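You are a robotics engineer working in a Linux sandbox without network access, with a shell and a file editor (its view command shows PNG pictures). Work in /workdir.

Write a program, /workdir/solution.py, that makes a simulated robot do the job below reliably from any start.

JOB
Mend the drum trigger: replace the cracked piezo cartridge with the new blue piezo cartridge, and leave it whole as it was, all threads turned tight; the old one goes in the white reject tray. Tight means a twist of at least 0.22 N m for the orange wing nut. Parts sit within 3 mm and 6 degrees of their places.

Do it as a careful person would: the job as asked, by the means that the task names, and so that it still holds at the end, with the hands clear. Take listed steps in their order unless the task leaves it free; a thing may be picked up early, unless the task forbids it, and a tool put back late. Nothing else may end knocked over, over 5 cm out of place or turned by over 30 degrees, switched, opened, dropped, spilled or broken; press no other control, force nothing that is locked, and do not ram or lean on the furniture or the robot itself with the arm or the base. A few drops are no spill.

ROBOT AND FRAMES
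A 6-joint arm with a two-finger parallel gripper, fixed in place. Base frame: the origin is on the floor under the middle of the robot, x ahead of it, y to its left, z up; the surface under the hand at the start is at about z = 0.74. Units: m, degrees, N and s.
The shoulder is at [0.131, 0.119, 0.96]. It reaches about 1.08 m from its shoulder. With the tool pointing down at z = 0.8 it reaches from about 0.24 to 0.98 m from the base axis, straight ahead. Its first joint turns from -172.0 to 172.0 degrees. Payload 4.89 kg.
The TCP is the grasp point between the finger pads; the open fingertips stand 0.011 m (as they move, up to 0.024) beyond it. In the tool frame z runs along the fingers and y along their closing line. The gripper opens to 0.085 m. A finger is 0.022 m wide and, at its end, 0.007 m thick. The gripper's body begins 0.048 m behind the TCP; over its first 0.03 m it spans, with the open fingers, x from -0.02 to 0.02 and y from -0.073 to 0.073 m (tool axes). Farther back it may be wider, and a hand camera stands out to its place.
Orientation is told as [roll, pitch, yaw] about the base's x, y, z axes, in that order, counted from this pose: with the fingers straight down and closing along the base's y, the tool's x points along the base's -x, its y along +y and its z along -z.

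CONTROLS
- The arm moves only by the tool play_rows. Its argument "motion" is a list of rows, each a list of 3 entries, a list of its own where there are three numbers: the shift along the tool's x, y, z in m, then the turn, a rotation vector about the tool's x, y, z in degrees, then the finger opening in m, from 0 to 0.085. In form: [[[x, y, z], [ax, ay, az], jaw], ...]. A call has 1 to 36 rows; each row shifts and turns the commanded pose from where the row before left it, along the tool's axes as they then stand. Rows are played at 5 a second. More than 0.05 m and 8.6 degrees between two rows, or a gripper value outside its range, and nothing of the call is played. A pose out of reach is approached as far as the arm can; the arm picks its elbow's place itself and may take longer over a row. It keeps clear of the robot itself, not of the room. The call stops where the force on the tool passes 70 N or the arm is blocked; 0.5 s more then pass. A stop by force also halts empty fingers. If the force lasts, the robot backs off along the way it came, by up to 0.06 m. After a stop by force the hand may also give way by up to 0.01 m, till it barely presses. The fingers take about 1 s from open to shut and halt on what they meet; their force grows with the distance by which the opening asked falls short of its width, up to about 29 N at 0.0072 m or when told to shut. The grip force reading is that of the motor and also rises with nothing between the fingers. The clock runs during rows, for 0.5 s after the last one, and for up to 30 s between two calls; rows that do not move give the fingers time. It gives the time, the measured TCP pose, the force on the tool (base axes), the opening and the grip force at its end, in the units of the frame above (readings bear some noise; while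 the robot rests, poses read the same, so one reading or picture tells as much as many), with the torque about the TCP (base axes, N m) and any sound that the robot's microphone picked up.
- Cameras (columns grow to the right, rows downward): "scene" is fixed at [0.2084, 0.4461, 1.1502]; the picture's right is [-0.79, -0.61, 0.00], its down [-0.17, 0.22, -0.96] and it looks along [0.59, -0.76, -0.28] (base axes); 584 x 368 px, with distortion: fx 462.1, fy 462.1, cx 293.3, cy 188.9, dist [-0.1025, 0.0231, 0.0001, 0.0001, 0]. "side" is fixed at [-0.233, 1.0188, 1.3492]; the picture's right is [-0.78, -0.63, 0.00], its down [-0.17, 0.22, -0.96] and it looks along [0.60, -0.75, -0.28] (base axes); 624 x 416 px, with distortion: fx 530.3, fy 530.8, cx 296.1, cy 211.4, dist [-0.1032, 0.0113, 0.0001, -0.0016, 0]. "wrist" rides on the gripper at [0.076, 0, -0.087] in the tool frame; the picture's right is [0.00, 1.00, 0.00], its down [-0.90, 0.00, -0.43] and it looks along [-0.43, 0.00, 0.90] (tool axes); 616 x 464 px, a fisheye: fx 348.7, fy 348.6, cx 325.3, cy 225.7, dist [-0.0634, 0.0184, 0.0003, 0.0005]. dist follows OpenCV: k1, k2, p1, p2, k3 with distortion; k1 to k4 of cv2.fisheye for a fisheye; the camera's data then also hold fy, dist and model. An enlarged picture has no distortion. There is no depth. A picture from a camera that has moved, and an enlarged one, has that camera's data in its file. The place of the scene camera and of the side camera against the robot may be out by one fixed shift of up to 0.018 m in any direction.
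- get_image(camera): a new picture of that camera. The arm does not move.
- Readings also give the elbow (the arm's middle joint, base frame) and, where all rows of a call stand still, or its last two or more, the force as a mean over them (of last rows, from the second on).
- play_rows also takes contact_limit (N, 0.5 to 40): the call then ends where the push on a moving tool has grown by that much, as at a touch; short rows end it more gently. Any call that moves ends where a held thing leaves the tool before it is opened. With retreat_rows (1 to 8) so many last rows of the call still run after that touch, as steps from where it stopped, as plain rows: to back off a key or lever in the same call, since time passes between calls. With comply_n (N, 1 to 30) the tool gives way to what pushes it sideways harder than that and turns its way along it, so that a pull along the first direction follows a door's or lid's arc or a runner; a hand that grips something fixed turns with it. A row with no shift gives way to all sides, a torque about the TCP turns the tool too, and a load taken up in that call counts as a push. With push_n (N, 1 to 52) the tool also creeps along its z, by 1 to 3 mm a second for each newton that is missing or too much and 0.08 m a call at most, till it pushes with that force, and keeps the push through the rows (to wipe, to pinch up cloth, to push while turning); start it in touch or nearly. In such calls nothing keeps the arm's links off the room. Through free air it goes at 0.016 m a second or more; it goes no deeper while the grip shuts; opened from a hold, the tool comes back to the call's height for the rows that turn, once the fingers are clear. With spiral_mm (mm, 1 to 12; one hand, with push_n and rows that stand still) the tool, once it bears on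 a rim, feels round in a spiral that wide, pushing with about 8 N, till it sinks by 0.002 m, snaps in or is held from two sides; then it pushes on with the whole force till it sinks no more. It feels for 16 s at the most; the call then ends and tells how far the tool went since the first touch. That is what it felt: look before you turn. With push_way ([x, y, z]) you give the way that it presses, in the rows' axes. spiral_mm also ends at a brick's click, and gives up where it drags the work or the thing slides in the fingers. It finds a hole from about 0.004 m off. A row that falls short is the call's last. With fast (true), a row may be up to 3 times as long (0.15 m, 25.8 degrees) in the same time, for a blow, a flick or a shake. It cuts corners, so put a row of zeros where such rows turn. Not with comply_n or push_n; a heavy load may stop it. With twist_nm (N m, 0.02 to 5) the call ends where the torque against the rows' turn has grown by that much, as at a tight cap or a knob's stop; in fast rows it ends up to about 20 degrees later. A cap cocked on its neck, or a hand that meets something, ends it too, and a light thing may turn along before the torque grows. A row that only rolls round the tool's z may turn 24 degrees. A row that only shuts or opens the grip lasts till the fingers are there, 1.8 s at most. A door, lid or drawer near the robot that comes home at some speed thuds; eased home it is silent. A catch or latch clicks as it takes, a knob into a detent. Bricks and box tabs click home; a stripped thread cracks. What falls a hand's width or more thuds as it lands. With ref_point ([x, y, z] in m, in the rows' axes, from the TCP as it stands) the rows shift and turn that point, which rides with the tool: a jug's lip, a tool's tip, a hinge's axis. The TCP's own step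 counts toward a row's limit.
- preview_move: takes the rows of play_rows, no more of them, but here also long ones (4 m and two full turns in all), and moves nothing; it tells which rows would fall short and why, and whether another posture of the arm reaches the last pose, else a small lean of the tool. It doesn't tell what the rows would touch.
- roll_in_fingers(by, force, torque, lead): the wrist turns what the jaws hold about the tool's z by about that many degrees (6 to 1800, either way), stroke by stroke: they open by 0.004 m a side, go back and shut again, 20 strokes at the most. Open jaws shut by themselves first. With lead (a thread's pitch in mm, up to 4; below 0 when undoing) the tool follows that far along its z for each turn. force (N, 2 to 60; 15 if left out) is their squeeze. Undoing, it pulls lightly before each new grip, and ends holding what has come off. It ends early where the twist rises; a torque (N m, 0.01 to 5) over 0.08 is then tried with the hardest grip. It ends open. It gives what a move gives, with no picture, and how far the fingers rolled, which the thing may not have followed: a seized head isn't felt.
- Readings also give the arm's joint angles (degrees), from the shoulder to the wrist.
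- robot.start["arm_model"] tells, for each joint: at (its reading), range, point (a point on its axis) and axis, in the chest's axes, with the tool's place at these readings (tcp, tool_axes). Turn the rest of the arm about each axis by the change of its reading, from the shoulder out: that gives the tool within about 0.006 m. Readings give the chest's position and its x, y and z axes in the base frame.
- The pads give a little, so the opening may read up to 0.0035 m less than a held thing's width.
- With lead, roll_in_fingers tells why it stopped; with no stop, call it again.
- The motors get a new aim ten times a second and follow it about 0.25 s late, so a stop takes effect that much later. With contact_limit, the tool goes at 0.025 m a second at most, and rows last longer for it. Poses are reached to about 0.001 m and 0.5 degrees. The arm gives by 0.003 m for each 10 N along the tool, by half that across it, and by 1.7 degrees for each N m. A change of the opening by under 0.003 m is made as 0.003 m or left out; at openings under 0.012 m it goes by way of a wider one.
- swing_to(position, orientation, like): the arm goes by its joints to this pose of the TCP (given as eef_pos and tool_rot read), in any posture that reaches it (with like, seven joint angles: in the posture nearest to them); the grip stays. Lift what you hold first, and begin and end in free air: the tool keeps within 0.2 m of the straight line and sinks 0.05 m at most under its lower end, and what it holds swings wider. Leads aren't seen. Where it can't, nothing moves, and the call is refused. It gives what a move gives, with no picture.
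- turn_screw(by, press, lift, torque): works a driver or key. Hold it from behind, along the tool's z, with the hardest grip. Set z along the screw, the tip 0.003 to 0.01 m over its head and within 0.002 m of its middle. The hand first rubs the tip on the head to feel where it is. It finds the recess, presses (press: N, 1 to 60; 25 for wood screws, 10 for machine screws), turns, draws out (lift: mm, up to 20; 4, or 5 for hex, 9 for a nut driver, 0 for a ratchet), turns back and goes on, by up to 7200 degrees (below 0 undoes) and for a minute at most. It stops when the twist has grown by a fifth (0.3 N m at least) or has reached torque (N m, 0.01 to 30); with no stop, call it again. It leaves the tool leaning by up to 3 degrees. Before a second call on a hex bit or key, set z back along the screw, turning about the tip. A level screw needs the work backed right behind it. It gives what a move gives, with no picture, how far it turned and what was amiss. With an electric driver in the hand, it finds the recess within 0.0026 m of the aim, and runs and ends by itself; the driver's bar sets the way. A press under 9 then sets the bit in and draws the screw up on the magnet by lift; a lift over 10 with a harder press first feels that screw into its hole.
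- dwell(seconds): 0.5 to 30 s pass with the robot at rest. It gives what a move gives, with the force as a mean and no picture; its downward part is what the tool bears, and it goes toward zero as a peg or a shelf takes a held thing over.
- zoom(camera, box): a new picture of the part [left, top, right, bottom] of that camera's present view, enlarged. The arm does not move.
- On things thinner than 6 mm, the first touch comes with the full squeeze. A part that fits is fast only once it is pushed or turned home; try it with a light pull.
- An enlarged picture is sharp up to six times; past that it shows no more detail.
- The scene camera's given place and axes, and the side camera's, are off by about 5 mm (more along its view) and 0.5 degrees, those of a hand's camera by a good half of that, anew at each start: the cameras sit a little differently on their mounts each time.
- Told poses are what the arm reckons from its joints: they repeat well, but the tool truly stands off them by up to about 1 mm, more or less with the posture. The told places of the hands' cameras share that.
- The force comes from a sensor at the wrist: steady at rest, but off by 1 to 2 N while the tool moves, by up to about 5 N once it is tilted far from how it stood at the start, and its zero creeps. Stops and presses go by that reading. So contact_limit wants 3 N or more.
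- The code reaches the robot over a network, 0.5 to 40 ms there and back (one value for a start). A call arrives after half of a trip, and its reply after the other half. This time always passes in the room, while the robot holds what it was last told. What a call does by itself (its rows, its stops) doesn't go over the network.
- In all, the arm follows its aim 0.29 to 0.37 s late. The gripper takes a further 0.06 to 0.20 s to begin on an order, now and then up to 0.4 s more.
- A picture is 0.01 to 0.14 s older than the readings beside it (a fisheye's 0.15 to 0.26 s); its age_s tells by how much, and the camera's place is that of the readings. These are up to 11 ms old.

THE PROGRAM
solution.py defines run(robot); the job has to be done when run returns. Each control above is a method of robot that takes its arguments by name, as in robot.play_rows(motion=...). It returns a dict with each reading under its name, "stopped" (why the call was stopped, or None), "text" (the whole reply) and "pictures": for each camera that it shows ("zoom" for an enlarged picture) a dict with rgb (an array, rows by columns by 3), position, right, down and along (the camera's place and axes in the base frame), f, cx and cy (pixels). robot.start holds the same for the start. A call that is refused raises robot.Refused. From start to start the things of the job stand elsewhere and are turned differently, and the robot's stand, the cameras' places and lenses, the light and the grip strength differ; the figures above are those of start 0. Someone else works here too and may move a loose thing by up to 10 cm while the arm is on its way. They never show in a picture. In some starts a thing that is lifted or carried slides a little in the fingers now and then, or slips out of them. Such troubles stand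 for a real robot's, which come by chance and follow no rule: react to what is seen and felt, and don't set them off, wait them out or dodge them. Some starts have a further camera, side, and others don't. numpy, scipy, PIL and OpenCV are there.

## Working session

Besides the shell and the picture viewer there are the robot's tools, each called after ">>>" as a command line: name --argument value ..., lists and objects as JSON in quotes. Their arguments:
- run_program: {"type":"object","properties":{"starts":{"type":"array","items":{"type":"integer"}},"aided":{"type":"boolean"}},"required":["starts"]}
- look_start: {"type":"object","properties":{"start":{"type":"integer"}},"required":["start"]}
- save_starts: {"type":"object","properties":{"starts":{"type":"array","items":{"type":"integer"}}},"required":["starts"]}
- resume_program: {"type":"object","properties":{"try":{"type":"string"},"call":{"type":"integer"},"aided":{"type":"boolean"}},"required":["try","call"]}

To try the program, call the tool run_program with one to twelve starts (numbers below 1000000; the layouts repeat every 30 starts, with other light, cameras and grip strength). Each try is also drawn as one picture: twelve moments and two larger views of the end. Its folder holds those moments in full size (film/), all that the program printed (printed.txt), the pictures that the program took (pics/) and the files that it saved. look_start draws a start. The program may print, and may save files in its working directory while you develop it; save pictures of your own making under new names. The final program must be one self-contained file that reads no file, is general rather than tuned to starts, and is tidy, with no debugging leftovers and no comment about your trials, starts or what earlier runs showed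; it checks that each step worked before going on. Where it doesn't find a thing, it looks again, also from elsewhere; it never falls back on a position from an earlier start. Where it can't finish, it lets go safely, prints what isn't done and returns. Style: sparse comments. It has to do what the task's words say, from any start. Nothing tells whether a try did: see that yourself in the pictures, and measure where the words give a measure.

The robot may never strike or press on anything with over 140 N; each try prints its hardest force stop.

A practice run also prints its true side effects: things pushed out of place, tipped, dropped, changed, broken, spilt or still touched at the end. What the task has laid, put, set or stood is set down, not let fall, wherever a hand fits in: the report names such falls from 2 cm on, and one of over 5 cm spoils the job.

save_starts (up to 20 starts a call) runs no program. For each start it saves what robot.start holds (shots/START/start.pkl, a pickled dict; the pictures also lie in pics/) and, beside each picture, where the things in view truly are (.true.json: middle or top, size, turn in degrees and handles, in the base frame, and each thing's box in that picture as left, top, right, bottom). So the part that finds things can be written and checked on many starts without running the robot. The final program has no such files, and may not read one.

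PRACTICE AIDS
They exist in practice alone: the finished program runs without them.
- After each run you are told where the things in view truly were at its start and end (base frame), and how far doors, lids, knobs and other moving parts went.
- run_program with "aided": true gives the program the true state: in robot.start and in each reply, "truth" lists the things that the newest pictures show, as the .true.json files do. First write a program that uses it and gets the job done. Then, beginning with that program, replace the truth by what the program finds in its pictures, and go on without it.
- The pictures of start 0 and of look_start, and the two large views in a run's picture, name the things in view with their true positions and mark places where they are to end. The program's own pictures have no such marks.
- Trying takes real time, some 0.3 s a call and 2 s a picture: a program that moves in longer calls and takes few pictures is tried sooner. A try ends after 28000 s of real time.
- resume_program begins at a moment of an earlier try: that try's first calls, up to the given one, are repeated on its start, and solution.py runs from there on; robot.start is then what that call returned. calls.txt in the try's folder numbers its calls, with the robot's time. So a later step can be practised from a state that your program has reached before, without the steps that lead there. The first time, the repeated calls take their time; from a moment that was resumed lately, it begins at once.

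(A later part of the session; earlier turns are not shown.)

```bash
cd /workdir && cut -c1-175 runs/017_start1026/log.txt | grep -v "take_stock\|confirm base = True\|twist" | awk '/STAGED/{f=1} f' | head -48
```

```text
  301| 208    STAGED DROP second row 1 of 5 [718.0 -111.3 860.3] t179.3 y-124.4
  303| 209   !! set_down Slipped('staged')
  303| 209  !! remove Slipped('staged')
  303| 209  free_hand staged
  312| 213   search base
  324| 220    > inspect base [772 -55 757] 0.50 = True #19 sup 0.19 1.0 1.0 1.0 [793.5 -64.2 748.9] t0.0 y27.5
  324| 220   > search base = True
  324| 220   search tray 
  335| 225    > inspect tray [545 263 757] 0.50 = False #20 sup 0.01 None
  348| 232    > inspect tray [ 745 -264  760] 0.20 = False #21 sup 0.00 None
  386| 251    > inspect tray [866 -47 757] 0.30 = False #22 sup 0.02 None
  399| 257    > inspect tray [ 457 -399  757] 0.30 = False #23 sup 0.02 None
  412| 264    > inspect tray [866 -48 757] 0.30 = False #24 sup 0.03 None
  424| 270    > inspect tray [ 457 -402  757] 0.30 = False #25 sup 0.10 None
  436| 276    > inspect tray [ 837 -120  757] 0.30 = False #26 sup 0.17 None
  449| 282    > inspect tray [459 153 757] 0.30 = False #27 sup 0.01 None
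  459| 288    > inspect tray [457 -23 757] 0.30 = False #28 sup 0.00 None
  468| 294    > inspect tray [458  79 757] 0.30 = False #29 sup 0.03 None
  480| 300    > inspect tray [ 459 -272  757] 0.30 = False #30 sup 0.00 None
  488| 305    > inspect tray [ 456 -275  757] 0.30 = False #31 sup 0.00 None
  498| 311    > inspect tray [ 458 -148  757] 0.30 = False #32 sup 0.00 None
  498| 311   > search tray  = False
  498| 311   search new 
  508| 318    > inspect new [ 696 -294  757] 0.50 = True #33 sup 0.99 0.97 0.98 0.99 [701.1 -302.6 757.4] t0.0 y3.3
  508| 318   > search new  = True
  508| 318   search second 
  519| 324    > inspect second [ 757 -103  757] 0.50 = True #34 sup 0.98 0.98 0.99 0.98 [731.0 -97.4 832.0] t0.0 y-60.0
  519| 324   > search second  = True
  523| 327   > confirm pad = True #36 sup 0.73 0.84 [794.4 -64.3 808.9] t0.0 y26.7
  523| 327  remove pad
  523| 327   close_on pad grasp(yaw27 lean0 w36.0 o56 sq1)
  527| 330    > confirm pad = True #37 sup 0.67 0.86 [794.7 -64.3 808.9] t0.0 y27.2
  532| 332    > confirm pad = True #38 sup 0.68 0.85 [794.5 -64.2 808.9] t0.0 y27.7
  536| 336    > confirm pad = True #39 sup 0.76 0.84 [794.5 -63.5 808.9] t0.0 y27.7
  536| 336   > take pad =  offset [-0.2 0.8 17.8] t179.8 y179.8
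  536| 336   set_down [713.8 10.2 773.9] t179.8 y-153.2
  537| 338      stop {'contact_limit': 6} stopped in row 3: the force on the tool  at [794.7 -64.3 826.7] 27.6 goal [794.  -64.1 877.7] F [-0.6, -0.9, 0.3] Tz 0.03 w 0.0343
  537| 338   !! set_down Blocked('the hand did not arrive')
  537| 338  !! remove Blocked('the hand did not arrive')
  537| 338  free_hand the hand did not arrive
  540| 341     stop {'contact_limit': 4} stopped in row 3: the force on the tool  at [794.7 -64.3 826.7] 27.6 goal [794.7 -64.3 748.9] F [0.9, -0.5, 0.6] Tz 0.03 w 0.0343
  548| 346   search tray 
  559| 353    > inspect tray [ 745 -264  760] 0.20 = False #40 sup 0.00 None
  573| 363    > inspect tray [545 264 757] 0.50 = False #41 sup 0.02 None
  587| 372    > inspect tray [ 791 -159  757] 0.50 = False #42 sup 0.34 None
  619| 391    > inspect tray [867 -47 757] 0.30 = False #43 sup 0.01 None
  632| 399    > inspect tray [ 458 -402  757] 0.30 = False #44 sup 0.09 None
  644| 407    > inspect tray [867 -47 757] 0.30 = False #45 sup 0.03 None
```

```bash
cd /workdir && ls && wc -l src/*.py && cat src/a_head.py src/b_arm.py src/c_shapes.py
```

```text
__pycache__
aided.py
build.sh
chaos.py
dev.py
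exp.py
exp2.py
hooks.py
lint.py
mont.py
pics
reg.py
resume.txt
rp.py
runs
shots
solution.py
src
src_v017
start0
t1.py
t2.py
t3.py
t4.py
t5.py
t6.py
tools_list.py
tools_list2.py
v
xlib.py
  131 src/a_head.py
   99 src/b_arm.py
  129 src/c_shapes.py
  196 src/d_vision.py
   64 src/e_outline.py
  309 src/f_bench.py
  248 src/g_finder.py
  204 src/h_handler.py
  188 src/i_job.py
 1568 total
"""Replaces the cracked piezo cartridge of a drum trigger, guided by the wrist camera and by touch."""
from collections import Counter, namedtuple
from copy import copy
from functools import cached_property, lru_cache

import cv2
import numpy as np
from scipy.optimize import minimize
from scipy.spatial import ConvexHull
from scipy.spatial.transform import Rotation

MM = 0.001
UP = np.array([0.0, 0.0, 1.0])
TOOL_DOWN = np.diag([-1.0, 1.0, -1.0])
TABLE_GUESS = 0.74
WIDEST = 0.085
WRIST_RANGE = 160


class Setback(Exception):
    """A step went wrong and may be tried again."""


class Slipped(Setback):
    """The held part has left the fingers."""


class Blocked(Setback):
    """The hand has met something on its way."""


# ---------------------------------------------------------------- poses

def length(v):
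    return np.linalg.norm(v)


def unit(v):
    v = np.asarray(v, float)
    return v / np.maximum(np.linalg.norm(v, axis=-1, keepdims=True), 1e-12)


def turn(vector):
    """Rotation matrix of a rotation vector in degrees."""
    return cv2.Rodrigues(np.radians(np.asarray(vector, float)))[0]


def turn_vector(matrix):
    return Rotation.from_matrix(matrix).as_rotvec(degrees=True)


def pose(place=(0, 0, 0), axes=None):
    out = np.eye(4)
    out[:3, 3] = place
    if axes is not None:
        out[:3, :3] = axes
    return out


def inverse(frame):
    return pose(-frame[:3, 3] @ frame[:3, :3], frame[:3, :3].T)


def apply(frame, points):
    return np.asarray(points) @ frame[:3, :3].T + frame[:3, 3]


def shifted(frame, by):
    return pose(frame[:3, 3] + by, frame[:3, :3])


def at_height(frame, z):
    return shifted(frame, UP * (z - frame[2, 3]))


def lean_onto(axis):
    """The shortest rotation vector that takes the vertical onto axis."""
    return unit(np.cross(UP, axis) + [0, 1e-9, 0]) * np.degrees(np.arccos(np.clip(axis[2], -1, 1)))


def tilt_of(frame):
    return np.degrees(np.arccos(np.clip(frame[2, 2], -1, 1)))


def heading(vector):
    return np.degrees(np.arctan2(vector[1], vector[0]))


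def wrap(angle, period=360.0):
    return (angle + period / 2) % period - period / 2


def level(place, yaw=0.0):
    return pose(place, turn(UP * yaw))


def tool_pose(place, yaw, lean=(0, 0, 0)):
    return pose(place, turn(lean) @ turn(UP * yaw) @ TOOL_DOWN)


def lean_of(tool):
    return lean_onto(-tool[:3, 2])


def backed(tool, distance):
    return shifted(tool, -distance * tool[:3, 2])


def middle_yaw(place):
    """The tool's yaw over this place when the last joint stands in the middle of its range."""
    return heading(place) - 12


def wrist_yaw(tool):
    """The tool's yaw, counted so that it never passes the last joint's stop."""
    upright, middle = turn(-lean_of(tool)) @ tool[:3, :3], middle_yaw(tool[:3, 3])
    return middle + wrap(heading(-upright[:, 0]) - middle)


def between(start, end, share):
    yaw = wrist_yaw(start) * (1 - share) + wrist_yaw(end) * share
    lean = lean_of(start) * (1 - share) + lean_of(end) * share
    return tool_pose(start[:3, 3] * (1 - share) + end[:3, 3] * share, yaw, lean)


def finger_reach(opening):
    """How far the fingertips stand beyond the TCP."""
    return np.interp(opening, np.array([16, 30, 40, 50, 65, 85]) * MM,
                     np.array([23.9, 23.2, 21.9, 20.6, 17.4, 10.6]) * MM)


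# ---------------------------------------------------------------- arm

def rows_through(start, waypoints):
    """Rows of play_rows for absolute waypoints, and the pose at which these rounded rows end."""
    rows = []
    for goal, jaw in waypoints:
        move = inverse(start) @ goal
        shift, spin = np.round(move[:3, 3], 4), np.round(turn_vector(move[:3, :3]), 1)
        rows.append([shift.tolist(), spin.tolist(), round(float(jaw), 4)])
        start = start @ pose(shift, turn(spin))
    return rows, start


def stations(start, end, step, degrees=7.5):
    angle = length(lean_of(end) - lean_of(start)) + abs(wrist_yaw(end) - wrist_yaw(start))
    count = int(np.ceil(max(1, length(end[:3, 3] - start[:3, 3]) / step, angle / degrees) - 1e-6))
    return [between(start, end, (i + 1) / count) for i in range(count)]


class Arm:
    """Moves the tool to absolute poses and keeps track of the commanded one."""

    def __init__(self, robot):
        self.robot = robot
        self.state = robot.start
        self.aim = self.tool
        self.jaw = min(self.width, WIDEST)
        self.load_width = None

    @property
    def tool(self):
        axes = Rotation.from_euler("xyz", self.state["tool_rot"], degrees=True).as_matrix()
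        return pose(self.state["eef_pos"], axes @ TOOL_DOWN)

    @property
    def width(self):
        return self.state["width"]

    def play(self, waypoints, **limits):
        """Plays the waypoints; returns why the arm stopped short of the last one, or None."""
        for first in range(0, len(waypoints), 36):
            rows, end = rows_through(self.aim, waypoints[first:first + 36])
            self.state = self.robot.play_rows(motion=rows, **limits)
            self.jaw = rows[-1][2]
            stop = self.state["stopped"] or ("out of reach" if "out of reach" in self.state["text"] else None)
            self.aim = self.tool if stop or "push_n" in limits else end
            if self.load_width and (self.width < self.load_width - 4 * MM or "left the tool" in str(stop)):
                raise Slipped("it slipped out of the fingers")
            if stop:
                return stop
        return None

    def move(self, *goals, step=0.03, rest=0, **limits):
        poses = [self.aim]
        for goal in goals:
            poses += stations(poses[-1], goal, step)
        return self.play([(tool, self.jaw) for tool in poses[1:] + poses[-1:] * rest], **limits)

    def go(self, *goals, **options):
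        """A move that has to arrive."""
        if self.move(*goals, **options):
            raise Blocked("the hand did not arrive")

    def roll(self, degrees, rise=0.0, pace=22.6, **limits):
        """Turns the tool about its own axis, counted like yaw."""
        count = max(1, int(np.ceil(abs(degrees) / pace)))
        steps = [pose(-UP * rise * share, turn(-UP * degrees * share)) for share in np.arange(1, count + 1) / count]
        return self.play([(self.aim @ step, self.jaw) for step in steps], **limits)

    def set_jaw(self, jaw):
        if abs(jaw - self.jaw) > 0.1 * MM:
            self.play([(self.aim, jaw)])

    def settle(self, goal, within=0.45 * MM, **limits):
        """Goes to goal and takes out most of the error that the joints leave."""
        self.go(goal, step=0.01, rest=2, **limits)
        for _ in range(3):
            miss = goal[:3, 3] - self.tool[:3, 3]
            if length(miss[:2]) < within:
                break
            self.go(shifted(self.aim, 0.7 * miss * [1, 1, 0]), rest=2, **limits)

    def twist(self):
        """The torque about the vertical at rest, as a mean of several readings."""
        readings = []
        for _ in range(5):
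            self.state = self.robot.dwell(seconds=0.5)
            readings.append(self.state["wrist_torque"][2])
        return np.mean(readings)

    def reaches(self, goal):
        if abs(wrist_yaw(goal) - middle_yaw(goal[:3, 3])) > WRIST_RANGE:
            return False
        if 0.45 < length(goal[:2, 3]) < 0.85 and goal[2, 3] < 1 and length(lean_of(goal)) < 5:
            return True
        rows, _ = rows_through(self.aim, [(tool, self.jaw) for tool in stations(self.aim, goal, 0.1, 30)])
        return "would fall short" not in self.robot.preview_move(motion=rows)


# ---------------------------------------------------------------- shapes, in mm about each thing's middle

def ring(radius, z, x=0.0, count=32):
    angle = np.arange(count) * 2 * np.pi / count
    return np.c_[x + radius * np.cos(angle), radius * np.sin(angle), np.full(count, float(z))]


def lathe(*profile, x=0.0):
    return np.vstack([ring(radius, z, x) for radius, z in profile])


def box(low, high, bevel=0.0):
    corners = np.array([[x, y, z] for x in (-1, 1) for y in (-1, 1) for z in (-1, 1)])
    middle, half = np.add(low, high) / 2, np.subtract(high, low) / 2
    return np.vstack([middle + corners * (half - bevel * (1 - axis)) for axis in np.eye(3)])


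class Shape:
    """Convex pieces and lines drawn on them, with sample points along all edges."""

    def __init__(self, pieces, lines=(), spacing=2.0, sharp=60):
        self.pieces, self.planes, samples = [], [], []
        for index, corners in enumerate(pieces):
            corners = np.unique(np.round(corners, 6), axis=0)
            hull = ConvexHull(corners)
            self.pieces.append(corners * MM)
            self.planes.append(np.unique(np.round(hull.equations, 5), axis=0) * [1, 1, 1, MM])
            for face, others in enumerate(hull.neighbors):
                for k, other in enumerate(others):
                    one, two = hull.equations[[face, other], :3]
                    if face < other and one @ two < 0.99999:
                        a, b = corners[np.delete(hull.simplices[face], k)]
                        samples += self.along(a, b, spacing, one, two, one @ two < np.cos(np.radians(sharp)), index)
        for loop, normal in lines:
            for a, b in zip(loop, np.roll(loop, 1, axis=0)):
                samples += self.along(a, b, spacing, normal, normal, True, -1)
        columns = [np.array(column) for column in zip(*samples)]
        self.points, self.tangents, self.face_a, self.face_b, self.crease, self.owner = columns
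        self.wires = [np.vstack([piece, self.points[self.owner == i]]) for i, piece in enumerate(self.pieces)]
        self.corners = np.vstack(self.pieces)
        self.size = np.ptp(self.corners, axis=0)
        self.middle = self.corners.min(axis=0) + self.size / 2
        self.radius = np.linalg.norm(self.corners - self.middle, axis=1).max()
        self.body = self.fill()

    @staticmethod
    def along(a, b, spacing, *tags):
        count = max(1, int(round(np.linalg.norm(b - a) / spacing)))
        return [((a + (b - a) * (i + 0.5) / count) * MM, unit(b - a), *tags) for i in range(count)]

    def contains(self, points, margin=0.0):
        inside = np.zeros(len(points), bool)
        for planes in self.planes:
            inside |= (points @ planes[:, :3].T + planes[:, 3]).max(axis=1) < margin
        return inside

    def fill(self, pitch=4 * MM):
        """A cloud of points over the outside of the shape."""
        axes = [np.linspace(low, high, int((high - low) / pitch) + 2)
                for low, high in zip(self.corners.min(axis=0), self.corners.max(axis=0))]
        grid = np.stack(np.meshgrid(*axes), -1).reshape(-1, 3)
        cloud = np.vstack([self.corners, self.points, grid[self.contains(grid, 1e-5) & ~self.contains(grid, -pitch)]])
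        return cloud[np.unique(np.round(cloud / (pitch / 2)), axis=0, return_index=True)[1]]

    def blocks(self, eye, points, owner=None):
        """Which points the shape hides from eye; all in the shape's own frame."""
        hidden = np.zeros(len(points), bool)
        rays = points - eye
        for index, planes in enumerate(self.planes):
            rate = rays @ planes[:, :3].T
            when = -(planes[:, :3] @ eye + planes[:, 3]) / np.where(np.abs(rate) < 1e-12, 1e-12, rate)
            enter = np.where(rate < 0, when, 0).max(axis=1)
            leave = np.where(rate < 0, 9, when).min(axis=1)
            hit = (enter < leave) & (enter < 1 - 0.4 * MM / np.linalg.norm(rays, axis=1))
            hidden |= hit if owner is None else hit & (owner != index)
        return hidden


def bar(width, height):
    holes = [(ring(3.75, side * height / 2, x, 16), side * UP) for x in (-72, 72) for side in (-1, 1)]
    return Shape([box((-90, -width / 2, -height / 2), (90, width / 2, height / 2))], holes, spacing=3)


@lru_cache(maxsize=None)
def gripper_at(millimetres):
    gap, tip = millimetres / 2, finger_reach(millimetres * MM) / MM
    finger = [box((-11.2, gap - 0.2, tip - 38), (11.2, gap + 7.5, tip)),
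              box((-8, gap + 6, tip - 45), (8, gap + 12, tip - 6)),
              box((-14, gap + 2, tip - 60), (14, gap + 35, tip - 41)),
              np.vstack([box((-20, gap + 1, tip - 60), (20, gap + 30, tip - 52)),
                         box((-20, 3, -90), (20, 55 + gap / 2, -70))])]
    pieces = [piece * [1, side, 1] for piece in finger for side in (-1, 1)]
    return Shape(pieces + [box((-21, -40, -90), (21, 40, -50))], spacing=4)


def gripper_shape(opening):
    """The gripper's outline in the tool frame."""
    return gripper_at(round(max(opening, 0) / MM))


def hand_points(opening):
    return np.vstack([gripper_shape(opening).body, WRIST.body])


def joint_points(tool):
    """Points round the arm's wrist joints, in the base frame."""
    outward = turn(UP * middle_yaw(tool[:3, 3]))[:, 0]
    sideways, last = np.cross(UP, outward), backed(tool, 0.242)[:3, 3]
    inner = last - 0.1 * unit(np.cross(tool[:3, 2], sideways))
    return np.vstack([centre + 0.068 * BALL for centre in (last, inner, inner - 0.127 * sideways)])


BALL = np.vstack([ring(np.cos(angle), np.sin(angle), count=20) for angle in np.linspace(-1.5, 1.5, 11)])
WRIST = Shape([box((20, -25, -130), (98, 25, -72)), lathe((40, -80), (48, -130), (60, -260))], spacing=8)
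BASE = Shape([box((-96, -40, 0), (96, 40, 14), 1.0), lathe((21.1, 14), (21.1, 18.2))]
             + [lathe((10, 14), (10, 45), x=x) for x in (-72, 72)]
             + [lathe((2.9, 45), (2.9, 83), (2, 84), x=x) for x in (-72, 72)], spacing=3)
SLAB = Shape([box((-96, -40, 0), (96, 40, 14))], spacing=3, sharp=180)
TRAY = Shape([box((-53, -43, -11), (53, 43, -7))]
             + [box((-51, 42, -9), (51, 45, 11)) * [1, side, 1] for side in (-1, 1)]
             + [box((52, -41, -9), (55, 41, 11)) * [side, 1, 1] for side in (-1, 1)], spacing=4)
CARTRIDGE = Shape([lathe((16, -8.5), (17, -7.5), (17, 7.5), (16, 8.5))],
                  [(ring(13.5, 8.8), UP), (ring(8.5, 8.9), UP)])
CAP = Shape([lathe((22.2, -9), (22.2, 7.3), (20.2, 9.3))], [(ring(18, -9), -UP)])
NUT = Shape([lathe((8, -9), (8, 2.6))] + [box((6.7, -2.5, -6), (18, 2.5, 8.8), 0.9) * [side, 1, 1] for side in (-1, 1)],
            [(ring(3.4, 2.6, count=16), UP), (ring(3.4, -9, count=16), -UP)], spacing=1.5)
PLATE, PAD, SQUEEZED_PAD = bar(44, 8), bar(36, 14), bar(34.6, 14)
```

```bash
cd /workdir && cat src/d_vision.py src/e_outline.py
```

```text
# ---------------------------------------------------------------- fitting shapes to pictures

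def camera_pose(picture):
    axes = np.column_stack([picture["right"], picture["down"], picture["along"]])
    return pose(picture["position"], Rotation.from_matrix(axes).as_matrix())


def to_pixels(lens, points):
    """Pixels of points given in the camera's frame."""
    if lens.get("model") == "fisheye":
        off = np.maximum(np.hypot(points[..., 0], points[..., 1]), 1e-9)
        angle = np.arctan2(off, points[..., 2])
        scale = angle * np.polyval([*lens["dist"][::-1], 1], angle ** 2) / off
    else:
        scale = 1 / np.maximum(points[..., 2], 0.01)
    return points[..., :2] * scale[..., None] * [lens["f"], lens.get("fy", lens["f"])] + [lens["cx"], lens["cy"]]


def sample(image, pixels):
    pixels = pixels.astype(np.float32)
    return cv2.remap(image, pixels[..., 0], pixels[..., 1], cv2.INTER_LINEAR, borderMode=cv2.BORDER_REPLICATE)


def hulls(mask):
    """Fills the convex hull of each patch, which takes in labels and glare."""
    solid = cv2.morphologyEx(mask.view(np.uint8), cv2.MORPH_OPEN, np.ones((3, 3), np.uint8))
    for contour in cv2.findContours(solid, cv2.RETR_EXTERNAL, cv2.CHAIN_APPROX_SIMPLE)[0]:
        cv2.fillConvexPoly(solid, cv2.convexHull(contour), 1)
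    return solid.view(bool)


class View:
    """One picture of the wrist camera, with the poses of camera and gripper."""

    def __init__(self, picture, mount, tool, gripper, tint=1.0):
        self.lens, self.tool, self.gripper = picture, tool, gripper
        self.told = camera_pose(picture)
        self.camera = self.told @ mount
        self.rgb = cv2.GaussianBlur((picture["rgb"] / tint).astype(np.float32), (0, 0), 0.9)
        self.size = np.array(self.rgb.shape[1::-1])

    @property
    def eye(self):
        return self.camera[:3, 3]

    def project(self, points):
        return to_pixels(self.lens, (points - self.eye) @ self.camera[:3, :3])

    def frames(self, points):
        pixels = self.project(points)
        return ((pixels > 3) & (pixels < self.size - 4)).all(axis=-1)

    def cover(self, pieces, frame, shrink=1):
        """The pixels that these convex pieces cover."""
        mask = np.zeros(self.size[::-1] // shrink, np.uint8)
        for piece in pieces:
            pixels = (self.project(apply(frame, piece)) + 0.5) / shrink - 0.5
            cv2.fillConvexPoly(mask, cv2.convexHull((pixels * 8).astype(np.int32)), 1, shift=3)
        return mask.view(bool)

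    @cached_property
    def blind(self):
        return self.cover(self.gripper.wires, self.tool)

    @cached_property
    def colours(self):
        hue, vivid, light = cv2.split(cv2.cvtColor(self.rgb / 255, cv2.COLOR_RGB2HSV))

        def band(low, high, least):
            return ((hue - low) % 360 < high - low) & (vivid > least) & (vivid * light > 0.03) & ~self.blind

        masks = {"teal": band(160, 203, 0.19), "red": band(-20, 12, 0.3), "orange": band(12, 34, 0.42),
                 "yellow": hulls(band(33, 85, 0.25)), "blue": hulls(band(208, 250, 0.36))}
        masks["grey"] = ~masks["teal"] & ((vivid < 0.3) | (vivid * light < 0.03))
        return masks

    def stencil(self, colour):
        """The same view with nothing in it but the patches of one colour."""
        twin = copy(self)
        twin.rgb = cv2.GaussianBlur(np.dstack([255 * self.colours[colour].astype(np.float32)] * 3), (0, 0), 0.9)
        return twin

    def hides(self, points, others):
        hidden = ~self.frames(points)
        for shape, frame in [(self.gripper, self.tool), *others]:
            back = inverse(frame)
            hidden |= shape.blocks(apply(back, self.eye), apply(back, points))
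        return hidden


def visible_edges(view, shape, frame, others=()):
    """Points on the edges that the view should show, with their directions and sideways normals."""
    eye = apply(inverse(frame), view.eye)
    rays = shape.points - eye
    front_a, front_b = (rays * shape.face_a).sum(axis=1) < 0, (rays * shape.face_b).sum(axis=1) < 0
    keep = (front_a != front_b) | (shape.crease & front_a)
    keep = np.flatnonzero(keep & (np.abs((unit(rays) * shape.tangents).sum(axis=1)) < 0.97))
    keep = keep[~shape.blocks(eye, shape.points[keep], shape.owner[keep])]
    normals = unit(np.cross(shape.tangents[keep], rays[keep]))
    normals *= np.where((normals * (shape.face_a + shape.face_b)[keep]).sum(axis=1) < 0, -1, 1)[:, None]
    points, normals, tangents = apply(frame, shape.points[keep]), normals @ frame[:3, :3].T, shape.tangents[keep]
    shown = ~view.hides(points, others)
    return points[shown], (tangents @ frame[:3, :3].T)[shown], normals[shown]


def edge_offsets(view, points, tangents, normals, reach):
    """How far each point lies off the likeliest edge of the picture along its normal; nan where there is none."""
    if not len(points):
        return np.zeros(0)
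    pixel = np.linalg.norm(points - view.eye, axis=1).mean() / view.lens["f"]
    count = int(np.ceil(reach / pixel)) + 2
    steps = np.arange(-count, count + 1) * pixel
    line = points[:, None] + normals[:, None] * steps[:, None]
    profile = sum(sample(view.rgb, view.project(line + tangents[:, None] * slide * pixel)) for slide in (-2, 0, 2)) / 3
    slope = np.linalg.norm(profile[:, 2:] - profile[:, :-2], axis=2) / np.sqrt(profile[:, 1:-1].sum(axis=2) + 60)
    before, middle, after = slope[:, :-2], slope[:, 1:-1], slope[:, 2:]
    peak = (middle > before) & (middle >= after) & (middle > 0.45)
    merit = peak * np.sqrt(middle) * np.exp(-(steps[2:-2] / reach) ** 2)
    best = (np.arange(len(points)), merit.argmax(axis=1))
    fine = 0.5 * (before - after)[best] / np.minimum((before - 2 * middle + after)[best], -1e-9)
    return np.where(merit[best] > 0, steps[2:-2][best[1]] + fine * pixel, np.nan)


def nudged(frame, change):
    """The frame turned (radians) and shifted along the base's axes."""
    return pose(frame[:3, 3] + change[3:], turn(np.degrees(change[:3])) @ frame[:3, :3])


def difference(frame, other):
    return np.r_[np.radians(turn_vector(frame[:3, :3] @ other[:3, :3].T)), frame[:3, 3] - other[:3, 3]]


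def belief(degrees, millimetres, axes=np.eye(3)):
    """Information matrix of a pose that is known this well about and along the given axes."""
    root = np.kron(np.eye(2), axes) / np.r_[np.radians(degrees) * np.ones(3), np.ones(3) * millimetres * MM]
    return root @ root.T


def robust_step(slopes, offsets, scale, information, pull):
    """Least-squares step that plays down offsets far beyond scale and weighs in a prior."""
    step = np.zeros(len(pull))
    for width in (2 * scale, scale, scale):
        weights = 1 / (1 + ((offsets - slopes @ step) / width) ** 2) ** 2 / (2 * scale) ** 2
        step = np.linalg.solve((slopes.T * weights) @ slopes + information,
                               (slopes.T * weights) @ offsets + information @ pull)
    return step


Fit = namedtuple("Fit", "pose support tally")


def fit_edges(shape, frame, views, others=(), prior=None, reaches=(2.0, 1.2, 0.8, 0.5)):
    """Moves the shape onto the pictures' edges.

    Support is the share of edges found, along the shape's x or y, whichever is less;
    tally counts the edge points found against those missed."""
    anchor, information = prior or (frame, belief(20, 20))
    for reach in np.array(reaches) * MM:
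        slopes, offsets = [], []
        for view in views:
            points, tangents, normals = visible_edges(view, shape, frame, others)
            slopes.append(np.c_[np.cross(points - frame[:3, 3], normals), normals])
            offsets.append(edge_offsets(view, points, tangents, normals, reach))
        slopes, offsets = np.vstack(slopes), np.concatenate(offsets)
        found = ~np.isnan(offsets)
        step = robust_step(slopes[found], offsets[found], reach / 2, information, difference(anchor, frame))
        frame = nudged(frame, step)
    hits = np.abs(offsets - slopes @ step) < 0.45 * MM
    weights = (slopes[:, 3:] @ frame[:3, :2]) ** 2
    return Fit(frame, (hits @ weights / np.maximum(weights.sum(axis=0), 6)).min(), 2 * hits.sum() - len(hits))


def fit_mount(things, frame, views, mount, reaches, screens=()):
    """Fits the pose of a group of things together with the camera's true seat on the hand.

    Screens are further things of the group that only hide edges."""
    anchor, information = frame, np.zeros((12, 12))
    information[:6, :6], information[6:, 6:] = belief([0.1, 0.1, 20], [20, 20, 0.03]), belief(0.5, 5)
    for reach in np.array(reaches) * MM:
        slopes, offsets = [], []
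        placed = [(shape, frame @ seat) for shape, seat in (*things, *screens)]
        for view in views:
            view.camera, axes = view.told @ mount, view.told[:3, :3]
            for index, (shape, place) in enumerate(placed[:len(things)]):
                points, tangents, normals = visible_edges(view, shape, place, placed[:index] + placed[index + 1:])
                slopes.append(np.c_[np.cross(points - frame[:3, 3], normals), normals,
                                    -np.cross(points - view.eye, normals) @ axes, -normals @ axes])
                offsets.append(edge_offsets(view, points, tangents, normals, reach))
        slopes, offsets = np.vstack(slopes), np.concatenate(offsets)
        found = ~np.isnan(offsets)
        pull = np.r_[difference(anchor, frame), difference(np.eye(4), mount)]
        step = robust_step(slopes[found], offsets[found], reach / 2, information, pull)
        frame, mount = nudged(frame, step[:6]), nudged(mount, step[6:])
    return frame, mount, (np.abs(offsets - slopes @ step) < 0.4 * MM).mean()


ATTITUDES = [turn(UP * yaw) @ turn([0, pitch, 0]) @ turn([roll, 0, 0])
             for roll in (0, 30, 60, 90, 135, 180) for pitch in (0, -20, 20) for yaw in range(0, 360, 15)]
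FLAT = ATTITUDES[:12]
OVERTURNED = pose(axes=turn([180, 0, 0]))


class Outline:
    """Fits a shape to maps that tell, pixel by pixel, how much the colour speaks for it."""

    SHRINK = 3

    def __init__(self, shape, views, maps, middle):
        self.shape, self.views = shape, views
        self.maps = [cv2.resize(votes, tuple(view.size // self.SHRINK), interpolation=cv2.INTER_AREA)
                     * (length(view.eye - middle) * self.SHRINK / view.lens["f"]) ** 2 / shape.size[:2].prod()
                     for view, votes in zip(views, maps)]

    def score(self, frame):
        """About 1 where the shape covers pixels of its own colour only."""
        return np.mean([votes[view.cover(self.shape.pieces, frame, self.SHRINK)].sum()
                        for view, votes in zip(self.views, self.maps)])

    def improve(self, frame, free, size, tries):
        scale = np.r_[np.ones(3) * min(size / self.shape.radius, 0.35), np.ones(3) * size]
        basis = np.diag(scale)[:, free]
        simplex = np.vstack([np.zeros(len(free)), np.eye(len(free))])
        best = minimize(lambda x: -self.score(nudged(frame, basis @ x)), simplex[0], method="Nelder-Mead",
                        options={"initial_simplex": simplex, "maxfev": tries, "xatol": 0.03, "fatol": 1})
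        return nudged(frame, basis @ best.x)

    def best_poses(self, starts, free):
        """Narrows the starting poses down to a few well-fitting ones."""
        size = 2 * MM + self.shape.radius / 7
        for count, shrink, tries in ((14, 1, 14), (6, 0.6, 24), (3, 0.3, 30)):
            starts = distinct(self.shape, sorted(starts, key=self.score, reverse=True))[:count]
            starts = [self.improve(frame, free, size * shrink, tries * len(free)) for frame in starts]
        return sorted(starts, key=self.score, reverse=True)


def distinct(shape, frames, limit=14):
    """Leaves out poses in which the shape takes up the same room as in an earlier one."""
    kept = []
    for frame in frames:
        corners = apply(frame, shape.corners)
        if len(kept) < limit and not any(shape.contains(apply(inverse(other), corners), 1 * MM).all() for other in kept):
            kept.append(frame)
    return kept


def crossing(views, masks, guess):
    """Where the sight lines through the patches nearest to the guess meet; None without such patches."""
    normal, total, count = np.eye(3) * 1e-3, guess * 1e-3, 0
    for view, mask in zip(views, masks):
        _, _, stats, centres = cv2.connectedComponentsWithStats(mask.view(np.uint8))
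        weights = stats[1:, 4] * np.exp(-((centres[1:] - view.project(guess)) ** 2).sum(axis=1) / 150 ** 2)
        if len(weights) and weights.max() > 100:
            weights = weights * (weights > 0.25 * weights.max())
            pixel = weights @ centres[1:] / weights.sum()
            ray = view.camera[:3, :3] @ unit([*(pixel - [view.lens["cx"], view.lens["cy"]]), view.lens["f"]])
            across = np.eye(3) - np.outer(ray, ray)
            normal, total, count = normal + across, total + across @ view.eye, count + 1
    return np.linalg.solve(normal, total) if count else None
```

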